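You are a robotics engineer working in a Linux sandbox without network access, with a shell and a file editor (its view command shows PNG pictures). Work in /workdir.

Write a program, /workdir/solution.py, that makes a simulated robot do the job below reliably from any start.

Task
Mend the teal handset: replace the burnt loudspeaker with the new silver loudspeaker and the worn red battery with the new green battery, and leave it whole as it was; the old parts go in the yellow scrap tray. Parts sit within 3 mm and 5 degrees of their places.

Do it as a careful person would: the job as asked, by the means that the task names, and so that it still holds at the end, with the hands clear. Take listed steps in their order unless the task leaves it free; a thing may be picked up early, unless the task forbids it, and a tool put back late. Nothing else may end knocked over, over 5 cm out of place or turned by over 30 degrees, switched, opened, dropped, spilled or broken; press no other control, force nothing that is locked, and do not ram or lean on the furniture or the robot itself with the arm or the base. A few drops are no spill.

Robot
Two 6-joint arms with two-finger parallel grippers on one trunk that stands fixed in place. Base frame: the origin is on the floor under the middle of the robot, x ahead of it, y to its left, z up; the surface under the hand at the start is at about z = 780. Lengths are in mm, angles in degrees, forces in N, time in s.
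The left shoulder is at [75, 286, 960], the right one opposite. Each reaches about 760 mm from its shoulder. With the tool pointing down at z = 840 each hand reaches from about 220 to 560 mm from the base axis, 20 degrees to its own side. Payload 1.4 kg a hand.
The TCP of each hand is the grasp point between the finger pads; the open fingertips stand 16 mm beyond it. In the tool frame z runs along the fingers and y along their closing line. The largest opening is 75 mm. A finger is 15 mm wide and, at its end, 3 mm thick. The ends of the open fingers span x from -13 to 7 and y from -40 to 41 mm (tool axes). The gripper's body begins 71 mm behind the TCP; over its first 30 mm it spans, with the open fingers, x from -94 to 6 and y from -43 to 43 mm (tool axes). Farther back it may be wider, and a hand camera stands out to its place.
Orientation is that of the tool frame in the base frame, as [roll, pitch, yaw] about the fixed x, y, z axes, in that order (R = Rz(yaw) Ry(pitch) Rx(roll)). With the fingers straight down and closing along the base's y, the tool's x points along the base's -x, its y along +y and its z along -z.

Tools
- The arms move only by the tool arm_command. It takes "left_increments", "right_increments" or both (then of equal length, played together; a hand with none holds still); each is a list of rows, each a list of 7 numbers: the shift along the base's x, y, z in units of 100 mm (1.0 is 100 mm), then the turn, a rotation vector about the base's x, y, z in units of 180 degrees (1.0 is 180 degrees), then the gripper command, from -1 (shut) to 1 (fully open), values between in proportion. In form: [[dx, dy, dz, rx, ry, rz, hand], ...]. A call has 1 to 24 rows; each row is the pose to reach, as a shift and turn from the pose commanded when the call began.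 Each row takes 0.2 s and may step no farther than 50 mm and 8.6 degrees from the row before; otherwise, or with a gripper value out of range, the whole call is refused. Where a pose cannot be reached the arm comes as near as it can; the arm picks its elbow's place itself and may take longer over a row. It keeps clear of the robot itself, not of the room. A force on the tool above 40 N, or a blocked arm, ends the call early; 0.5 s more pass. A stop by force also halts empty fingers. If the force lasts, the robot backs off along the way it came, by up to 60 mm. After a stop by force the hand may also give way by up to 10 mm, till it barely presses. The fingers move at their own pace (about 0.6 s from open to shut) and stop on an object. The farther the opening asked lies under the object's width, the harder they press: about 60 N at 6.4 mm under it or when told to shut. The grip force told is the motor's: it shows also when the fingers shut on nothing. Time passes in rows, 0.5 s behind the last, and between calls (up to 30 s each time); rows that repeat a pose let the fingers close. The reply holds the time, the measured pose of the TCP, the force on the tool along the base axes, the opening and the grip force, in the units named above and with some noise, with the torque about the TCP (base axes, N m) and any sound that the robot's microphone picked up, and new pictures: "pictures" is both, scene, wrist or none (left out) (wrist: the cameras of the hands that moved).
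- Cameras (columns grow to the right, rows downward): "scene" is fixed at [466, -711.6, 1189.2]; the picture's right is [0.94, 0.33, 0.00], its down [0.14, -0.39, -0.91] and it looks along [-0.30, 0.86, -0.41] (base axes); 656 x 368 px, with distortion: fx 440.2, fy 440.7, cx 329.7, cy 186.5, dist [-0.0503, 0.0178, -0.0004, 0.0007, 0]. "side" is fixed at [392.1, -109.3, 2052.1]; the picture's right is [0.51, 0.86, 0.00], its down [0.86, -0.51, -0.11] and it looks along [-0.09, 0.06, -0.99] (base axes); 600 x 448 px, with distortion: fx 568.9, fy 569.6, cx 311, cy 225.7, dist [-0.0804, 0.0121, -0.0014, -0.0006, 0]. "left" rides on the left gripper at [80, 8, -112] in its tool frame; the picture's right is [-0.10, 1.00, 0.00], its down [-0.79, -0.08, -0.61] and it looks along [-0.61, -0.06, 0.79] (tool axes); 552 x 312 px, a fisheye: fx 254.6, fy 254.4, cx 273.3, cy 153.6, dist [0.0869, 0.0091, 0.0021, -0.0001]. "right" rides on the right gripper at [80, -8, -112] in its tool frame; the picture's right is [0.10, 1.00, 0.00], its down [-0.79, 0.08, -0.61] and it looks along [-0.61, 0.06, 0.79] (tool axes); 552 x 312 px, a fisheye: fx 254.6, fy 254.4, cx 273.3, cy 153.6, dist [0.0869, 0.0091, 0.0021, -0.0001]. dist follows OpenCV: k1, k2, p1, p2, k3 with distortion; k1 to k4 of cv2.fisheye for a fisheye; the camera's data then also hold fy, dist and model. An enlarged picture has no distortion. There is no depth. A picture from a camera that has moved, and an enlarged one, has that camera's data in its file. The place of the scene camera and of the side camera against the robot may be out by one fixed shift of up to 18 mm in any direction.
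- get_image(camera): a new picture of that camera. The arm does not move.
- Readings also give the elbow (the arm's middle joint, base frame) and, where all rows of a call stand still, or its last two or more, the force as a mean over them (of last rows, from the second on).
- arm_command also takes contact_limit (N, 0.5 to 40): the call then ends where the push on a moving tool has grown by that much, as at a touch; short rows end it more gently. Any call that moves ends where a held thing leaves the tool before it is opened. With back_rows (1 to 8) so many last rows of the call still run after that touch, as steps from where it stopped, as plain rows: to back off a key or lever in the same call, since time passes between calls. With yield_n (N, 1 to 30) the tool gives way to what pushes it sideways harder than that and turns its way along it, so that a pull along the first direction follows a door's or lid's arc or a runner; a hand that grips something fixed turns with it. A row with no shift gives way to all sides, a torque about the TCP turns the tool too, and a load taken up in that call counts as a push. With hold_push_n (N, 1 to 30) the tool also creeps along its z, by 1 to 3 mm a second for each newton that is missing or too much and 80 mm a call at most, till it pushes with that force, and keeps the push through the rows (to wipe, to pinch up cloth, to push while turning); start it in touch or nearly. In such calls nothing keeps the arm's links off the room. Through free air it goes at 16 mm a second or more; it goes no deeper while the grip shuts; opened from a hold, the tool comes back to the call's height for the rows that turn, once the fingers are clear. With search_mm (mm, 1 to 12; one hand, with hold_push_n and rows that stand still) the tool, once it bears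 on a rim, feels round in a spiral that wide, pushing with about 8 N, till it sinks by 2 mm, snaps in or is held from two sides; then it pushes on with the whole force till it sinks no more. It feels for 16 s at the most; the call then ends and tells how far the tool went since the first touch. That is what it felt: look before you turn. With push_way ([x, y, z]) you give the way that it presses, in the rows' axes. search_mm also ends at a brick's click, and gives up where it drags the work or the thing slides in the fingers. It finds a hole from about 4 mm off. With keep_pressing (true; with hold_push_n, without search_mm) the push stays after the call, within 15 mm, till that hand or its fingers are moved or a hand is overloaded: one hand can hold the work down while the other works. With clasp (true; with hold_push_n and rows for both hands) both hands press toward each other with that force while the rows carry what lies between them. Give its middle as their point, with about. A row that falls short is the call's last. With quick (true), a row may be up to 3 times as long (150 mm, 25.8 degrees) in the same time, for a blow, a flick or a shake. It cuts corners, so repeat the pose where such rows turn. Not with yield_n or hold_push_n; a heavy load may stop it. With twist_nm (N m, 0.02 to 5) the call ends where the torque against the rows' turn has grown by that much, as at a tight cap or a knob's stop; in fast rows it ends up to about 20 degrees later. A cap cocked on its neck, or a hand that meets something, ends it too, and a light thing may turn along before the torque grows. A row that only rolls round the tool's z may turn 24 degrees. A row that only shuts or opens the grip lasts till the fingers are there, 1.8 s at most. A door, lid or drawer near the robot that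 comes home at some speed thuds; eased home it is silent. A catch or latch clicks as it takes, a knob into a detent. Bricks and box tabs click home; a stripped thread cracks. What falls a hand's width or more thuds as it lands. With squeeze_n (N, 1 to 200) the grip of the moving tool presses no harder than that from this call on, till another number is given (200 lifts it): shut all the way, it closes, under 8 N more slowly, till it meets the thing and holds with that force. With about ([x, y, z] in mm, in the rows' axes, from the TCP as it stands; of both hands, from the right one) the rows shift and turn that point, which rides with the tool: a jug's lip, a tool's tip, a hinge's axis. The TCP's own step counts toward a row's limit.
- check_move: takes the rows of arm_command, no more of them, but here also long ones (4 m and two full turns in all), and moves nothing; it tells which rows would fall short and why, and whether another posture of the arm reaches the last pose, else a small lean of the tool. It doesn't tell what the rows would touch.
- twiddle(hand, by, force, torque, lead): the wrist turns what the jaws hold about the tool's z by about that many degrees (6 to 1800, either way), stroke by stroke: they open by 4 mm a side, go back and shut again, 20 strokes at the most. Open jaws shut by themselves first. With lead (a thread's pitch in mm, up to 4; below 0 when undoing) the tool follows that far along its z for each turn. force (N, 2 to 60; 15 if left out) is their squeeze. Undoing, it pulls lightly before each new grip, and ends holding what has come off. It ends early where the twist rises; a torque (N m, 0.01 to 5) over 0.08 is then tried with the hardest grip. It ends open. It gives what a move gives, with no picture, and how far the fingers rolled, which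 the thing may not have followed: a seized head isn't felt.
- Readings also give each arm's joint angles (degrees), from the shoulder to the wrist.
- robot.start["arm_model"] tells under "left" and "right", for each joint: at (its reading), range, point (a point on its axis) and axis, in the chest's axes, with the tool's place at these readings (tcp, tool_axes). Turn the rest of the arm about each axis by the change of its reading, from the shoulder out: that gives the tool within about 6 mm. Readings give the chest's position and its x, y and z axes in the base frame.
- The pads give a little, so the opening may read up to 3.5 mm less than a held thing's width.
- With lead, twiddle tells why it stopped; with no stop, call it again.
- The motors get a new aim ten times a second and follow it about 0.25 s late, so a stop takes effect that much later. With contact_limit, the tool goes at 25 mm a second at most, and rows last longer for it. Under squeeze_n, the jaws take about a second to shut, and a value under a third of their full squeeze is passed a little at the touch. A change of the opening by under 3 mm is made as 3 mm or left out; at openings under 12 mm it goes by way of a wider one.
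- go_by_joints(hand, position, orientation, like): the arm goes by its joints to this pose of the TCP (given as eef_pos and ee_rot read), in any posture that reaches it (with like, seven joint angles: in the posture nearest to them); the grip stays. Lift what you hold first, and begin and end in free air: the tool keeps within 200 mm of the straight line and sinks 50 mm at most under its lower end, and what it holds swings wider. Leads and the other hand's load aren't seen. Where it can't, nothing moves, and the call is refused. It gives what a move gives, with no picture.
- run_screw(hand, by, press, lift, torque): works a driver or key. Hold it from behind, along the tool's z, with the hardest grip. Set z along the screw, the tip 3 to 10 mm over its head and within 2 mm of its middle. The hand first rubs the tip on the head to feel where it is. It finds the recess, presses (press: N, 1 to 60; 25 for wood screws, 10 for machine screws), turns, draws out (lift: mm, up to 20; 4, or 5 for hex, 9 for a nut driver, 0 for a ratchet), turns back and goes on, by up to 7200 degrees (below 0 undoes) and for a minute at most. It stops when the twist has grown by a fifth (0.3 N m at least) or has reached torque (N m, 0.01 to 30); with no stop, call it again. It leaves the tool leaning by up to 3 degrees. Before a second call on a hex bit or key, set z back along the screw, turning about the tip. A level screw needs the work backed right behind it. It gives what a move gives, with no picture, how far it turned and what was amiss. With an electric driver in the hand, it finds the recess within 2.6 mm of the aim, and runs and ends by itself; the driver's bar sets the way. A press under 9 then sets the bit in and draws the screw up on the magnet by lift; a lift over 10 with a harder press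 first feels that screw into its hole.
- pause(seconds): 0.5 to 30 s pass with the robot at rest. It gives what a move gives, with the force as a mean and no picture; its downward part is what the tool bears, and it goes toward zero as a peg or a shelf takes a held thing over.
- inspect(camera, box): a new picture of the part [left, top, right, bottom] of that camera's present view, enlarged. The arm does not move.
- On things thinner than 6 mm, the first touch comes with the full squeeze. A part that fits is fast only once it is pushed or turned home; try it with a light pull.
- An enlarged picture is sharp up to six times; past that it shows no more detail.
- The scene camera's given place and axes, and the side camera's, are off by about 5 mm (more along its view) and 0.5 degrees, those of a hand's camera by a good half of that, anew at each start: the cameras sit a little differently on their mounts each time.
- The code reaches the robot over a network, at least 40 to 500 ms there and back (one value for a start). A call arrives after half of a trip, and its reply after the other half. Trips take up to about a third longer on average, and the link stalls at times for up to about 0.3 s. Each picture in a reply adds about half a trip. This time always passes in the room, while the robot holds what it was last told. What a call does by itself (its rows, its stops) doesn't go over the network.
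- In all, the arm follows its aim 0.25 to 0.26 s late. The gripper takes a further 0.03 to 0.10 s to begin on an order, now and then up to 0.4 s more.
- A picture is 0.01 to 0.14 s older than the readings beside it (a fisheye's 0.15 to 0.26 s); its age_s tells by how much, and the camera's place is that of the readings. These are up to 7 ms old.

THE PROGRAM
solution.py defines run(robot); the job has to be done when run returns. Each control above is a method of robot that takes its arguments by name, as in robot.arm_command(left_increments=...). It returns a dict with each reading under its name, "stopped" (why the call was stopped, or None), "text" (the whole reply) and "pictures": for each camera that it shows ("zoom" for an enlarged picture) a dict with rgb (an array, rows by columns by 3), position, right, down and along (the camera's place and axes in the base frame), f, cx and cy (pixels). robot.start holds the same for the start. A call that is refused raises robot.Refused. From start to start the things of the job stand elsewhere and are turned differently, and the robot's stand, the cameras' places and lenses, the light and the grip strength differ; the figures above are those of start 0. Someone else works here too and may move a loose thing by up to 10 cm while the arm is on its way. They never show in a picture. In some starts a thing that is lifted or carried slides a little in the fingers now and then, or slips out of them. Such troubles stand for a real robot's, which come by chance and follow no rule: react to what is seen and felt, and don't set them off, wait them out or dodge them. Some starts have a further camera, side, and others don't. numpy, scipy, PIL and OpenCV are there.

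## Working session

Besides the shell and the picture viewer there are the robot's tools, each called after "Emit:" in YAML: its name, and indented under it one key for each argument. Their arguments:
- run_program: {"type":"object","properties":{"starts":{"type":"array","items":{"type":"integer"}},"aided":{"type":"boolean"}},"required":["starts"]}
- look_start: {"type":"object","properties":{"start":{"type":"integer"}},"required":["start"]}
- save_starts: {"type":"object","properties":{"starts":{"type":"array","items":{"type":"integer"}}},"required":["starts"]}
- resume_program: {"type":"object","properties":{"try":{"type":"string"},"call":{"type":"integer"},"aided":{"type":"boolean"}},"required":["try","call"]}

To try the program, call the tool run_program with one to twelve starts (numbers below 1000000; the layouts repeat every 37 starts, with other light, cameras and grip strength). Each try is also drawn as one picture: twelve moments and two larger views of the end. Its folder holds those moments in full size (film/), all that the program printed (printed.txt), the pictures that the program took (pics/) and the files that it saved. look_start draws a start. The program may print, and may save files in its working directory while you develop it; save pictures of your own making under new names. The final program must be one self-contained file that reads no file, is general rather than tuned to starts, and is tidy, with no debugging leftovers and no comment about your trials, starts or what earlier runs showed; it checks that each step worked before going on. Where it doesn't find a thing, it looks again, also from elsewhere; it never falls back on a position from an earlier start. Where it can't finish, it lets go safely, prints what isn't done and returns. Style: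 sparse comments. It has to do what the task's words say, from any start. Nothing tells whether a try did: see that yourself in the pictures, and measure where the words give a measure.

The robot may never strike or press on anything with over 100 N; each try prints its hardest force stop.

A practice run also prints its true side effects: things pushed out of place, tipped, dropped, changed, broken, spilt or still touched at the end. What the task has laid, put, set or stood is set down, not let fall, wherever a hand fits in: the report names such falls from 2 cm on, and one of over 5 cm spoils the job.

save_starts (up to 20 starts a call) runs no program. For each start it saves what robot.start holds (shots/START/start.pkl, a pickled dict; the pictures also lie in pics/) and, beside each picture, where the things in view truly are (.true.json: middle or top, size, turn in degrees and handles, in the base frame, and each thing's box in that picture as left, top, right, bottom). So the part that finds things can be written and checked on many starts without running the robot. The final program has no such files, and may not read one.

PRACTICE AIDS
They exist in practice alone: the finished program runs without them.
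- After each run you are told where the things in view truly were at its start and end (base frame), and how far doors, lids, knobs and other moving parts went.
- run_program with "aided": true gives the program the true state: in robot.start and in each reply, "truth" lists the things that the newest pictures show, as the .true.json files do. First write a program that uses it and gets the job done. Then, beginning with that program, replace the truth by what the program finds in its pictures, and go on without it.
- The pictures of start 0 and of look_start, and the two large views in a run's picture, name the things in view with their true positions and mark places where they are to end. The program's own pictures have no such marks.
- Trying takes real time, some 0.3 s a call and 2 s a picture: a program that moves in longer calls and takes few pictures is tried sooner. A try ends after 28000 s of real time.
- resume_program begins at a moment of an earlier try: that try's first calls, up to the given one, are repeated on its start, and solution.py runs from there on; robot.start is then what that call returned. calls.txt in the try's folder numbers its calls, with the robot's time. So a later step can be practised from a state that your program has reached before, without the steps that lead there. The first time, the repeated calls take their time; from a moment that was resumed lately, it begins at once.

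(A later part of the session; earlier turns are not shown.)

```bash
cd /workdir && cat src/d_job.py
```

```text
# ---------------------------------------------------------------- things

class Thing:
    """Something to be found, and the pose at which it was last seen."""

    def __init__(self, name, edges, solid, mark, ends=1):
        self.name, self.edges, self.solid, self.mark = name, edges, solid, mark
        self.ends = ends  # 2 if the edges tell its ends apart, 0 if it is round
        self.bottom, self.middle = solid[:, 2].min(), (solid.min(0) + solid.max(0)) / 2
        self.grip = (0, 25)
        self.pose = None

    def lying(self, T):
        """The pose flat on the table below this one."""
        x, y, _ = apply(T, self.middle)
        return shift(x, y, TABLE - self.bottom) @ turn(z=yaw_of(T)) @ shift(*-self.middle[:2])

    def away(self, start, end):
        """Shift of its middle and turn from one pose to another, in the axes of the first."""
        return np.r_[apply(inv(start) @ end, self.middle) - self.middle, rotvec(inv(start) @ end)]


class Part(Thing):
    """`width` is the opening read in the grip, `entry` the height above its seat at which it starts to go in."""

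    def __init__(self, name, edges, solid, mark, ends, grip, width, spread, squeeze, entry, lean, press=None):
        super().__init__(name, edges, solid, mark, ends)
        self.grip, self.width, self.spread, self.squeeze = grip, width, spread, squeeze
        self.entry, self.lean, self.press = entry, lean, press


def battery(colour):
    return Part(f'{colour} battery', battery_edges(colour), BATTERY_SOLID, Mark(colour, 42, 61, (0, -9, 29)), ends=2,
                grip=(-9, 25), width=41, spread=52, squeeze=60, entry=8, lean=20)


def speaker(name, edges, colour):
    return Part(f'{name} loudspeaker', edges, SPEAKER_SOLID, Mark(colour, 12.3, 12.3, (0, 42, 23)), ends=0,
                grip=(42, 20.3), width=18.7, spread=32, squeeze=30, entry=2.4, lean=10)


# ---------------------------------------------------------------- the job

TRIES = 8
FREE_SPOTS = ((-105, 200), (-105, 60), (-105, -50), (-5, 335), (-105, 340))


class Job:
    def __init__(self, robot):
        self.robot = robot
        self.hands = [Hand(robot, 'left'), Hand(robot, 'right')]
        self.cover = Part('cover', COVER, COVER_SOLID, Mark('teal', 55, 127, (0, 0, 33)), ends=2,
                          grip=(12, 26), width=54, spread=66, squeeze=60, entry=7, lean=30, press=33)
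        self.frame = Part('inner frame', FRAME + WELL, FRAME_SOLID, Mark('light', 41, 60, (0, -9, 23)), ends=2,
                          grip=(12, 25.8), width=48.6, spread=64, squeeze=60, entry=2, lean=30, press=23)
        self.red, self.green = battery('red'), battery('green')
        self.burnt, self.silver = speaker('burnt', BURNT, 'red'), speaker('silver', SILVER, 'gold')
        self.parts = [self.cover, self.frame, self.red, self.green, self.burnt, self.silver]
        self.tray = Thing('scrap tray', TRAY, TRAY_SOLID, Mark('gold', 100, 130, (0, 0, 18)))
        self.tray.grip = (15, 25)
        self.handset = Thing('handset', CLOSED, HOLDER_SOLID, self.cover.mark)
        self.inside = [self.burnt, self.frame, self.red, self.cover]
        self.block = None

    def other(self, hand):
        return self.hands[hand is self.hands[0]]

    def loose(self):
        return [part for part in self.parts if part not in self.inside and part.pose is not None]

    def set_inside(self, parts):
        """Note what the handset holds, from the bottom up, and so what it looks like."""
        self.inside, handset = parts, self.handset
        if self.cover in parts:
            handset.edges, handset.mark = CLOSED, self.cover.mark
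        elif self.frame in parts:
            handset.edges = FRAMED + (WELL if parts[-1] is self.frame else parts[-1].edges)
            handset.mark = parts[-1].mark
        else:
            handset.edges, handset.mark = BARE + (parts[-1].edges if parts else []), Mark('teal', 54, 126, (0, 0, 21))

    # ------------------------------------------------------------ seeing

    def see(self, hand, thing, guess):
        """The pose of a thing that is near the guess, or None."""
        view = hand.look(apply(guess, thing.solid))
        self.other(hand).hide_in(view)
        if thing not in self.parts:
            for part in self.loose():
                if (abs(apply(inv(guess) @ part.pose, part.middle)[:2]) < (60, 100)).all():
                    view.hidden.append(apply(inv(view.camera) @ part.pose, part.solid))
        yaws = (-6, -3, 0, 3, 6) if thing.ends else (0,)
        found = match(view, thing.edges, guess, yaws)
        if found.share < 0.85 and thing.ends == 2 and thing is not hand.load:
            reverse = shift(*thing.mark.middle) @ turn(z=180) @ shift(*np.negative(thing.mark.middle))
            found = max(found, match(view, thing.edges, guess @ reverse, yaws), key=merit)
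        height = apply(found.pose, thing.solid)[:, 2].min() - TABLE
        if found.share > 0.72 and found.count > 25 and -20 < height < CARRY + 25:
            return found.pose
        return None

    def hints(self, views, thing, near, reach):
        """Poses that the colours in the pictures suggest for a thing, turned as little as may be."""
        found = [patch for view in views for patch in patches(view, thing.mark, apply(near, thing.mark.middle), reach)[:3]]
        for _, T in sorted(found, key=lambda patch: patch[0]):
            angle = (yaw_of(T) - yaw_of(near) + 90) % 180 - 90 if thing.ends else 0
            yield shift(*T[:3, 3]) @ turn(z=yaw_of(near) + angle) @ shift(*np.negative(thing.mark.middle))

    def spot(self, hand, thing, near):
        """Look for a thing from where the hand is, and note its pose."""
        seen = self.see(hand, thing, near)
        if seen is None:
            hints = self.hints([hand.look_around()], thing, levelled(near), 170)
            seen = next((T for T in (self.see(hand, thing, hint) for hint in hints) if T is not None), None)
        if seen is not None:
            thing.pose = seen
        return seen is not None

    def places(self, thing):
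        """Where to look for a thing, the likeliest place first."""
        pictures = self.robot.start['pictures']
        if thing.pose is None:
            centre = shift(430, 0) if self.handset.pose is None else self.handset.pose
            near, reach = thing.lying(centre @ shift(*-thing.middle)), 300
            yield from self.hints([View(picture) for picture in pictures.values()], thing, near, reach)
        else:
            near, reach = levelled(thing.pose), 160
            yield thing.pose
        views = [View(self.robot.get_image(camera=name)['pictures'][name]) for name in ('side', 'scene') if name in pictures]
        yield from self.hints(views, thing, near, reach)
        for angle in np.radians((90, 270, 180, 0, 135, 225, 45, 315)):
            yield shift(0.65 * reach * np.cos(angle), 0.65 * reach * np.sin(angle)) @ near

    def go_over(self, hand, thing, place):
        """Bring an empty hand to where its camera has a good view of a place, if it reaches that far."""
        above = shift(*apply(place, (0, thing.grip[0], 0))[:2], TABLE + 55) @ turn(z=np.clip(yaw_of(place), -35, 35))
        for yaw, most in ((0, 16), (45, 36)):
            lean = hand.lean_for([above], 0, 0, yaw, most)
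            if lean is not None:
                self.other(hand).rest()
                hand.grip = 1.0
                hand.travel(above @ hand.grasp(0, 0, lean, yaw) @ shift(z=-30))
                return True
        return False

    def find(self, thing, hands):
        """Find a thing with the first of the hands that gets there, and return that hand."""
        tried = []
        for place in self.places(thing):
            at = apply(place, thing.middle)
            if all(norm(at - other) > 40 for other in tried):
                tried.append(at)
                hand = next((hand for hand in hands if self.go_over(hand, thing, place)), None)
                if hand and self.spot(hand, thing, place):
                    return hand
        raise Trouble(f'the {thing.name} was not found')

    def follow(self, hand, thing):
        """Measure a thing again that should be where it was."""
        seen = self.see(hand, thing, thing.pose)
        if seen is None or norm(thing.away(thing.pose, seen)) > 18:
            raise Trouble(f'the {thing.name} is not where it was')
        thing.pose = seen
        if thing is hand.load:
            hand.held = inv(seen) @ hand.pose

    def misfit(self, hand, part):
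        """How far a part is from its seat in the handset."""
        self.follow(hand, part)
        self.follow(hand, self.handset)
        return part.away(self.handset.pose, part.pose)

    # ------------------------------------------------------------ getting ready

    def calibrate(self, hand):
        """Learn a hand's errors from the closed handset, which lies level."""
        known = self.handset.pose
        self.find(self.handset, [hand])
        self.go_over(hand, self.handset, self.handset.pose)
        self.follow(hand, self.handset)
        seen = self.handset.pose
        agrees = known is not None and norm(self.handset.away(seen, known)) < 35
        seen = hand.straighten(seen, yaw_of(known if agrees else seen))
        true = self.handset.pose = self.handset.lying(known if agrees else seen)
        hand.offset = shift(*difference(seen, true)[:3]) @ hand.offset
        for yaw, most in ((0, 12), (45, 40)):
            lean = hand.lean_for([true], -33 + 20 * hand.sign, 40, yaw, most)
            if lean is not None:
                return hand.find_tips((true @ hand.grasp(0, 0, lean, yaw))[:3, :3], apply(true, (0, -33, 33)))
        raise Trouble(f'the {hand.side} hand does not reach the handset')

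    def find_spares(self):
        self.find(self.green, self.hands[::-1])
        self.block = apply(self.green.pose, BLOCK_SOLID)
        self.silver.pose = self.green.pose @ shift(y=6.8)

    # ------------------------------------------------------------ taking and laying

    def free_spots(self, part):
        """Poses for a part on the table, clear of the other things."""
        others = [thing for thing in self.loose() + [self.tray, self.handset] if thing is not part]
        taken = [self.block] + [apply(thing.pose, thing.solid) for thing in others]
        spots = [part.lying(shift(x, y) @ self.handset.pose @ shift(*-part.middle)) for x, y in FREE_SPOTS]
        return [spot for spot in spots if not any(overlap(apply(spot, part.solid), solid) for solid in taken)]

    def plan(self, part, start, goals, most):
        """The hand, lean and goal with which a part is moved most upright, or None."""
        plans = [(hand, hand.lean_for([start, goal], *part.grip, most=most), goal) for hand in self.hands for goal in goals]
        plans = [plan for plan in plans if plan[1] is not None]
        return min(plans, key=lambda plan: max(plan[1], part.lean - 10), default=None)

    def fetch(self, part, goals):
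        """Take a part with a hand that can bring it to one of the goals, by way of the table if need be."""
        start = self.handset.pose if part in self.inside else part.pose
        plan = self.plan(part, start, goals, part.lean)
        if plan is None:
            spots = [spot for spot in self.free_spots(part) if self.plan(part, spot, goals, part.lean)]
            plan = self.plan(part, start, spots, 36)
            if plan is None:
                raise Trouble(f'the {part.name} is out of reach')
            hand, lean, spot = plan
            self.take(hand, part, lean)
            self.lay(hand, spot)
            plan = self.plan(part, spot, goals, part.lean)
        hand, lean, goal = plan
        self.take(hand, part, lean)
        return hand, goal

    def take(self, hand, part, lean):
        thing = self.handset if part in self.inside else part
        expected = thing.pose
        if self.find(thing, [hand, self.other(hand)]) is not hand or norm(thing.away(expected, thing.pose)[:2]) > 30:
            raise Trouble(f'the {thing.name} has been moved')
        y, z = part.grip
        hand.grip = part.spread / 37.5 - 1
        self.reach(hand, thing, hand.grasp(y, z - 2 if lean > part.lean and not part.ends else z, lean))
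        hand.shut(part.squeeze)
        if abs(hand.opening - part.width) > 1.3:
            hand.open(part.spread)
            raise Trouble(f'the grip on the {part.name} was not right')
        hand.load, hand.held = part, inv(thing.pose) @ hand.pose
        if part in self.inside:
            if part.press:
                self.pull_off(hand)
            self.set_inside(self.inside[:-1])
        if not self.other(hand).resting:
            self.stand_back(self.other(hand))
        hand.rise()
        self.follow(hand, part)

    def reach(self, hand, thing, grasp):
        """Bring the fingers down round a thing, looking again at each height."""
        stages = [(30, 6, 15), (11, 3, 4), (0, 2.5, 0.8)]
        for _ in range(10):
            height, aside, below = stages[0]
            hand.move(thing.pose @ shift(z=height) @ grasp, step=4 + height, rest=1)
            self.follow(hand, thing)
            miss = (inv(thing.pose) @ hand.pose)[:3, 3] - grasp[:3, 3]
            if norm(miss[:2]) < aside and abs(miss[2] - height) < below:
                stages.pop(0)
                if not stages:
                    return
            elif height < 30 and norm(miss[:2]) > 7:
                break
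        raise Trouble(f'the fingers did not get round the {thing.name}')

    def hold_down(self, hand, force):
        """Press the holder onto the table with shut fingers, coming in low from the robot's side."""
        press = shift(-35, -10 * hand.sign, 12) @ turn(z=-15 * hand.sign) @ turn(y=-42) @ hand.grasp(0, 0, 0)
        hand.grip = -1.0
        hand.travel(self.handset.pose @ press @ shift(z=-75))
        seen = self.see(hand, self.handset, self.handset.pose)
        if seen is None:
            raise Trouble('the holder was not made out')
        hand.move(seen @ shift(z=14) @ press @ shift(z=-10))
        hand.move(seen @ shift(z=4) @ press, step=6)
        hand.push(np.array([0, 0, -8.0]), force, 8)
        hand.push(seen[:3, :3] @ turn(z=-15 * hand.sign)[:3, :3] @ (-2.7, 0, -5.4), force, 70)

    def pull_off(self, hand):
        helper, part = self.other(hand), hand.load
        self.hold_down(helper, 16)
        start, free = hand.pose[2, 3], False
        while not free and norm(hand.pushed) < 36 and hand.pose[2, 3] < start + 8:
            reply = hand.nudge((0, 0, 2.5))
            hand.pushed = np.zeros(3) if reply['stopped'] else hand.pushed + (0, 0, 2.5)
            free = 'pop' in reply['text'] or (hand.pose[2, 3] > start + 5 and abs(hand.force[2]) < 4)
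            if reply['stopped']:
                break
        if not free:
            raise Trouble(f'the {part.name} did not come off')
        hand.pushed = np.zeros(3)

    def stand_back(self, helper):
        helper.ease()
        helper.move(shift(-40, 0, 50) @ helper.pose)
        helper.rest()

    def lay(self, hand, place):
        hand.travel(place @ hand.held)
        hand.move(shift(z=10) @ place @ hand.held, step=10)
        hand.touch_down()
        hand.release()

    def carry_over(self, hand, thing, place):
        """Carry the load over a place on a thing, and measure both."""
        for _ in range(3):
            expected = thing.pose
            hand.travel(expected @ place @ hand.held)
            self.follow(hand, hand.load)
            if not self.spot(hand, thing, expected):
                break
            if norm(thing.away(expected, thing.pose)[:2]) < 15:
                return
        raise Trouble(f'the {thing.name} is not where it was')

    def let_go(self):
        """Get both hands free and clear of the work, with what they held set down."""
        for hand in sorted(self.hands, key=lambda hand: not hand.load):
            hand.ease()
        for hand in sorted(self.hands, key=lambda hand: bool(hand.load)):
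            if hand.load in self.inside:
                hand.release()
            elif hand.load:
                self.other(hand).rest()
                part = hand.load
                self.lay(hand, min(self.free_spots(part), key=lambda spot: norm(part.away(part.pose, spot)[:2])))
            hand.rise()

    # ------------------------------------------------------------ steps

    def park(self, part):
        self.lay(*self.fetch(part, self.free_spots(part)))

    def in_tray(self, part):
        self.find(self.tray, self.hands)
        self.find(part, self.hands)
        x, y, z = apply(inv(self.tray.pose) @ part.pose, part.middle)
        return abs(x) < 40 and abs(y) < 55 and z < 18

    def discard(self, part, y):
        if part not in self.inside and self.in_tray(part):
            return
        place = shift(0, y, 4 - part.bottom) @ shift(*-part.middle[:2])
        hand, _ = self.fetch(part, [self.tray.pose @ place])
        self.carry_over(hand, self.tray, place)
        self.lay(hand, self.tray.pose @ place)
        if not self.in_tray(part):
            raise Trouble(f'the {part.name} is not in the tray')

    def install(self, part):
        if norm(part.away(self.handset.pose, part.pose)[:2]) > 8 or not self.entered(self.find(part, self.hands), part):
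            hand, _ = self.fetch(part, [self.handset.pose])
            self.carry_over(hand, self.handset, np.eye(4))
            self.insert(hand, part)
            hand.release()
        self.seat(part)
        self.set_inside(self.inside + [part])

    def entered(self, hand, part):
        miss = self.misfit(hand, part)
        return norm(miss[:2]) < 1.6 and miss[2] < part.entry - 0.4 and norm(miss[3:]) < (3 if part.ends else 8)

    def insert(self, hand, part):
        """Line the part up over its seat, feel it in and take it down."""
        for _ in range(3):
            hover = part.entry + 2.5
            for height in (hover + 6, hover, hover, hover, hover):
                hand.move(self.handset.pose @ shift(z=height) @ hand.held, step=4, rest=1)
                miss = self.misfit(hand, part)
                if height == hover and (abs(miss[:2]) < 0.7).all():
                    break
            hand.nudge(self.handset.pose[:3, :3] @ (0, 0, part.entry - 4.5 - miss[2]), 5)
            if not self.entered(hand, part):
                hand.play(spiral(3.5))
                if not self.entered(hand, part):
                    hand.nudge((0, 0, 10), 4)
                    continue
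            hand.nudge((0, 0, -max(0, part.entry - 2)), 4)
            return
        raise Trouble(f'the {part.name} did not go in')

    def seat(self, part):
        """Check that a part lies in its seat, and press it home if it snaps in."""
        hand = self.find(part, self.hands)
        if not self.entered(hand, part):
            raise Trouble(f'the {part.name} does not lie in its seat')
        snapped = False
        for y in (0, 0, 20, -30) if part.press else ():
            lean = hand.lean_for([self.handset.pose], y, part.press)
            hand.grip = -1.0
            for height in (15, 2):
                hand.move(self.handset.pose @ hand.grasp(y, part.press + 1 + height, lean), step=height + 5)
            snapped = hand.push(self.handset.pose[:3, :3] @ (0, 0, -3), 45, 60)
            hand.ease()
            hand.rise()
            if snapped:
                break
        if part.press:
            self.find(part, [hand])
        miss = self.misfit(hand, part)
        if norm(miss[:2]) > 2 or miss[2] > (0.5 if part.press and not snapped else 1.5):
            raise Trouble(f'the {part.name} is not home')

    def persist(self, step, *arguments):
        """Do a step, starting it afresh from what is seen whenever it goes wrong."""
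        for attempt in range(TRIES):
            try:
                if attempt:
                    self.let_go()
                return step(*arguments)
            except Trouble as trouble:
                print(f'Trying again: {trouble}.')
        raise Trouble(f'it failed {TRIES} times')

    def steps(self):
        left, right = self.hands
        return [
            ('look at the handset with the right hand', self.calibrate, right),
            ('find the spare parts', self.find_spares),
            ('look at the handset with the left hand', self.calibrate, left),
            ('find the scrap tray', self.find, self.tray, self.hands),
            ('take the cover off', self.park, self.cover),
            ('scrap the red battery', self.discard, self.red, -15),
            ('take the inner frame off', self.park, self.frame),
            ('scrap the burnt loudspeaker', self.discard, self.burnt, 38),
            ('fit the silver loudspeaker', self.install, self.silver),
            ('fit the inner frame', self.install, self.frame),
            ('fit the green battery', self.install, self.green),
            ('fit the cover', self.install, self.cover),
        ]


def overlap(a, b, gap=6):
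    return (a.min(0) < b.max(0) + gap)[:2].all() and (b.min(0) < a.max(0) + gap)[:2].all()


def spiral(radius, count=22, turns=2.5):
    """Rows that wind outwards and come back to the middle."""
    share = np.arange(1, count + 1) / count
    reach = radius * np.minimum(1, np.minimum(2 * share, 8 * (1 - share)))
    angle = 2 * np.pi * turns * share
    return [np.r_[r * np.cos(a), r * np.sin(a), 0, 0, 0, 0] for r, a in zip(reach, angle)] + [STILL] * 2


def run(robot):
    job = Job(robot)
    steps = job.steps()
    try:
        while steps:
            job.persist(*steps[0][1:])
            steps.pop(0)
        print('The handset is mended and the old parts are in the scrap tray.')
    except Trouble as trouble:
        print(f'Stopped, as {trouble}. Not done: ' + '; '.join(step[0] for step in steps) + '.')
    job.let_go()
    for hand in job.hands:
        hand.rest()
```

```bash
cd /workdir && cat dev/debug.py && ls runs | tail -5 && wc runs/036_start0/log.txt
```

```text
# ======== development only
import pickle, sys, time, builtins, traceback, os
np.set_printoptions(precision=2, suppress=True, linewidth=190)
LOG=open('log.txt','w') if __name__!='__main__' else sys.stdout
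def log(*a,**k): builtins.print(*a,file=LOG,flush=True)
def print(*a): builtins.print(*a); log('PRINT',*a)
SHOTS=[]; CALLS=[0]; LAST={}; TRUTH={}; ALL=[0]; JOB=[None]
def overlay(view,model,P,name):
    T=inv(view.camera)@P; im=cv2.resize(view.rgb[...,::-1],None,fx=1.5,fy=1.5)
    for e in model:
        pts,u,n=visible(view,T,e)
        if not len(pts): continue
        q,ok=strongest(view,e,u,n,2); ok&=norm(q-u,axis=1)<1.3
        for a,g in zip(u,ok): cv2.circle(im,tuple(((a+.5)*1.5*8-4).astype(int)),10,(0,255,0) if g else (0,0,255),-1,cv2.LINE_AA,3)
    cv2.imwrite(name,im,[cv2.IMWRITE_JPEG_QUALITY,85])
_match=match
def match(view,model,guess,yaws=(-6,-3,0,3,6)):
    r=_match(view,model,guess,yaws); view.fits=getattr(view,'fits',[])+[(guess,r)]
    c=np.concatenate([e.points for e in model]).mean(0); d=inv(guess)@r.pose
    if hasattr(view,'n') and JOB[0]:
        log('      see v%d c%d %s %s %.2f %d'%(view.n,CALLS[0],view.side[0],LAST.get('thing'),r.share,r.count),'at',apply(r.pose,c)-[0,0,780],rotvec(r.pose),'moved',apply(d,c)-c)
        view.thing=LAST.get('thing'); view.inside=[p.name for p in JOB[0].inside]
        if r.share<.88 or ALL[0]: overlay(view,model,r.pose,'v%03d%s.jpg'%(view.n,'r'*(len(view.fits)-1)))
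    return r
_fit=fit
def fit(view,model,guess,radii=(12,6,3,2),stiff=.5):
    r=_fit(view,model,guess,radii,stiff)
    if stiff==100 and hasattr(view,'n'): log('      tips v%d %.2f'%(view.n,r.share),(inv(guess)@r.pose)[:3,3]); overlay(view,model,r.pose,'v%03d.jpg'%view.n)
    return r
_view=Hand.view
def view(self,p):
    v=_view(self,p); v.n=len(SHOTS); v.side=self.side; v.pose=self.pose; v.opening=self.opening; v.call=CALLS[0]; v.truth=dict(TRUTH); SHOTS.append(v); return v
Hand.view=view
_see=Job.see
def see(self,hand,thing,*g): LAST['thing']=thing.name.replace(' ','_'); return _see(self,hand,thing,*g)
Job.see=see
_misfit=Job.misfit
def misfit(self,hand,part):
    m=_misfit(self,hand,part); log('    misfit',part.name,m,'F',hand.force,'held' if hand.load else '',hand.held[:3,3] if hand.load else ''); return m
Job.misfit=misfit
def wrap(cls,name):
    f=getattr(cls,name)
    def g(self,*a,**k):
        log('  *',name,'c%d'%CALLS[0],*[getattr(x,'name',getattr(x,'side',x if isinstance(x,(int,float)) else '')) for x in ((self,) if cls is Hand else ())+a])
        return f(self,*a,**k)
    setattr(cls,name,g)
for n in ('calibrate','find','take','pull_off','hold_down','lay','insert','seat','let_go','park','discard','install','carry_over'): wrap(Job,n)
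_ft=Hand.find_tips
def find_tips(self,*a): log('    correct',self.side,'bend',rotvec(self.bend),'offset',self.offset[:3,3]); _ft(self,*a)
Hand.find_tips=find_tips
_persist=Job.persist
def persist(self,step,*a):
    state={'call':CALLS[0],'hands':[{k:v for k,v in h.__dict__.items() if k not in ('robot','eye')} for h in self.hands],'poses':[t.pose for t in self.parts+[self.tray,self.handset]],'inside':[self.parts.index(p) for p in self.inside],'block':self.block}
    STATES.append(state); log('STEP',len(STATES)-1,'call',CALLS[0]); return _persist(self,step,*a)
Job.persist=persist; STATES=[]
class Spy:
    def __init__(s,robot): s._r=robot; s.start=robot.start; s.Refused=robot.Refused; s.note(robot.start)
    def note(s,r):
        for t in r.get('truth') or []:
            if 'centre' in t: TRUTH[t['name']]=t
    def __getattr__(s,k):
        f=getattr(s._r,k)
        def g(**kw):
            r=f(**kw); CALLS[0]+=1; s.note(r)
            if k=='arm_command':
                side='left' if 'left_increments' in kw else 'right'; rows=kw[side+'_increments']
                extra=[l[:260] for l in r['text'].split('\n') if not l.startswith(('left_','right_','chest','t:','stops so far','truth')) and 'joints allow' not in l and l.strip()]
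                extra=[l.replace("the force on the tool changed by as much as was asked; the commanded pose now lies on the row's line, as far along as the tool got",'touch') for l in extra]
                log('        c%d %s t%.0f n%d'%(CALLS[0],side[0],r['t'],len(rows)),np.round(np.array(rows[-1][:3])*100,1),'->',np.array(r[side+'_eef_pos'])-[0,0,780],'F',np.array(r[side+'_wrist_force']),'op',r[side+'_opening'],*[' > '+l for l in extra])
            return r
        return g
def dump():
    out=[]
    for v in SHOTS:
        d={k:x for k,x in v.__dict__.items() if k not in ('channels','rgb','fits')}; d['png']=cv2.imencode('.jpg',v.rgb,[cv2.IMWRITE_JPEG_QUALITY,97])[1]; d['fits']=[(g,tuple(r)) for g,r in getattr(v,'fits',[])]; out.append(d)
    pickle.dump(out,open('shots.pkl','wb')); pickle.dump(STATES,open('states.pkl','wb'))
def loadshots(run):
    out=[]
    for d in pickle.load(open(run+'/shots.pkl','rb')):
        v=View.__new__(View); v.__dict__.update(d); v.channels={}
        if 'png' in d: v.rgb=cv2.imdecode(d['png'],1)
        out.append(v)
    return out
RESUME=None; STOP=None
_init=Job.__init__
def init(self,robot):
    JOB[0]=self
    if RESUME:
        now=robot.start; robot.start=pickle.load(open('/workdir/shots/%d/start.pkl'%int(RESUME[0].split('start')[1]),'rb'))
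    _init(self,robot)
    if RESUME:
        STATES.extend(pickle.load(open('/workdir/runs/%s/states.pkl'%RESUME[0],'rb'))[:RESUME[1]+1]); st=STATES.pop(); CALLS[0]=st['call']
        for h,d in zip(self.hands,st['hands']): h.__dict__.update(d); h.read(now)
        for t,p in zip(self.parts+[self.tray,self.handset],st['poses']): t.pose=p
        self.set_inside([self.parts[i] for i in st['inside']]); self.block=st['block']
Job.__init__=init
_steps=Job.steps
def steps(self): return _steps(self)[RESUME[1] if RESUME else 0:STOP]
Job.steps=steps
_run=run
def run(robot):
    t=time.time()
    try: _run(Spy(robot))
    except Exception: log(traceback.format_exc()); builtins.print(traceback.format_exc()[-600:])
    finally: log('real time',time.time()-t,'calls',CALLS[0],'pictures',len(SHOTS)); dump()
032_start1
033_start0
034_start0
035_start0
036_start0
  279  4565 24541 runs/036_start0/log.txt
```

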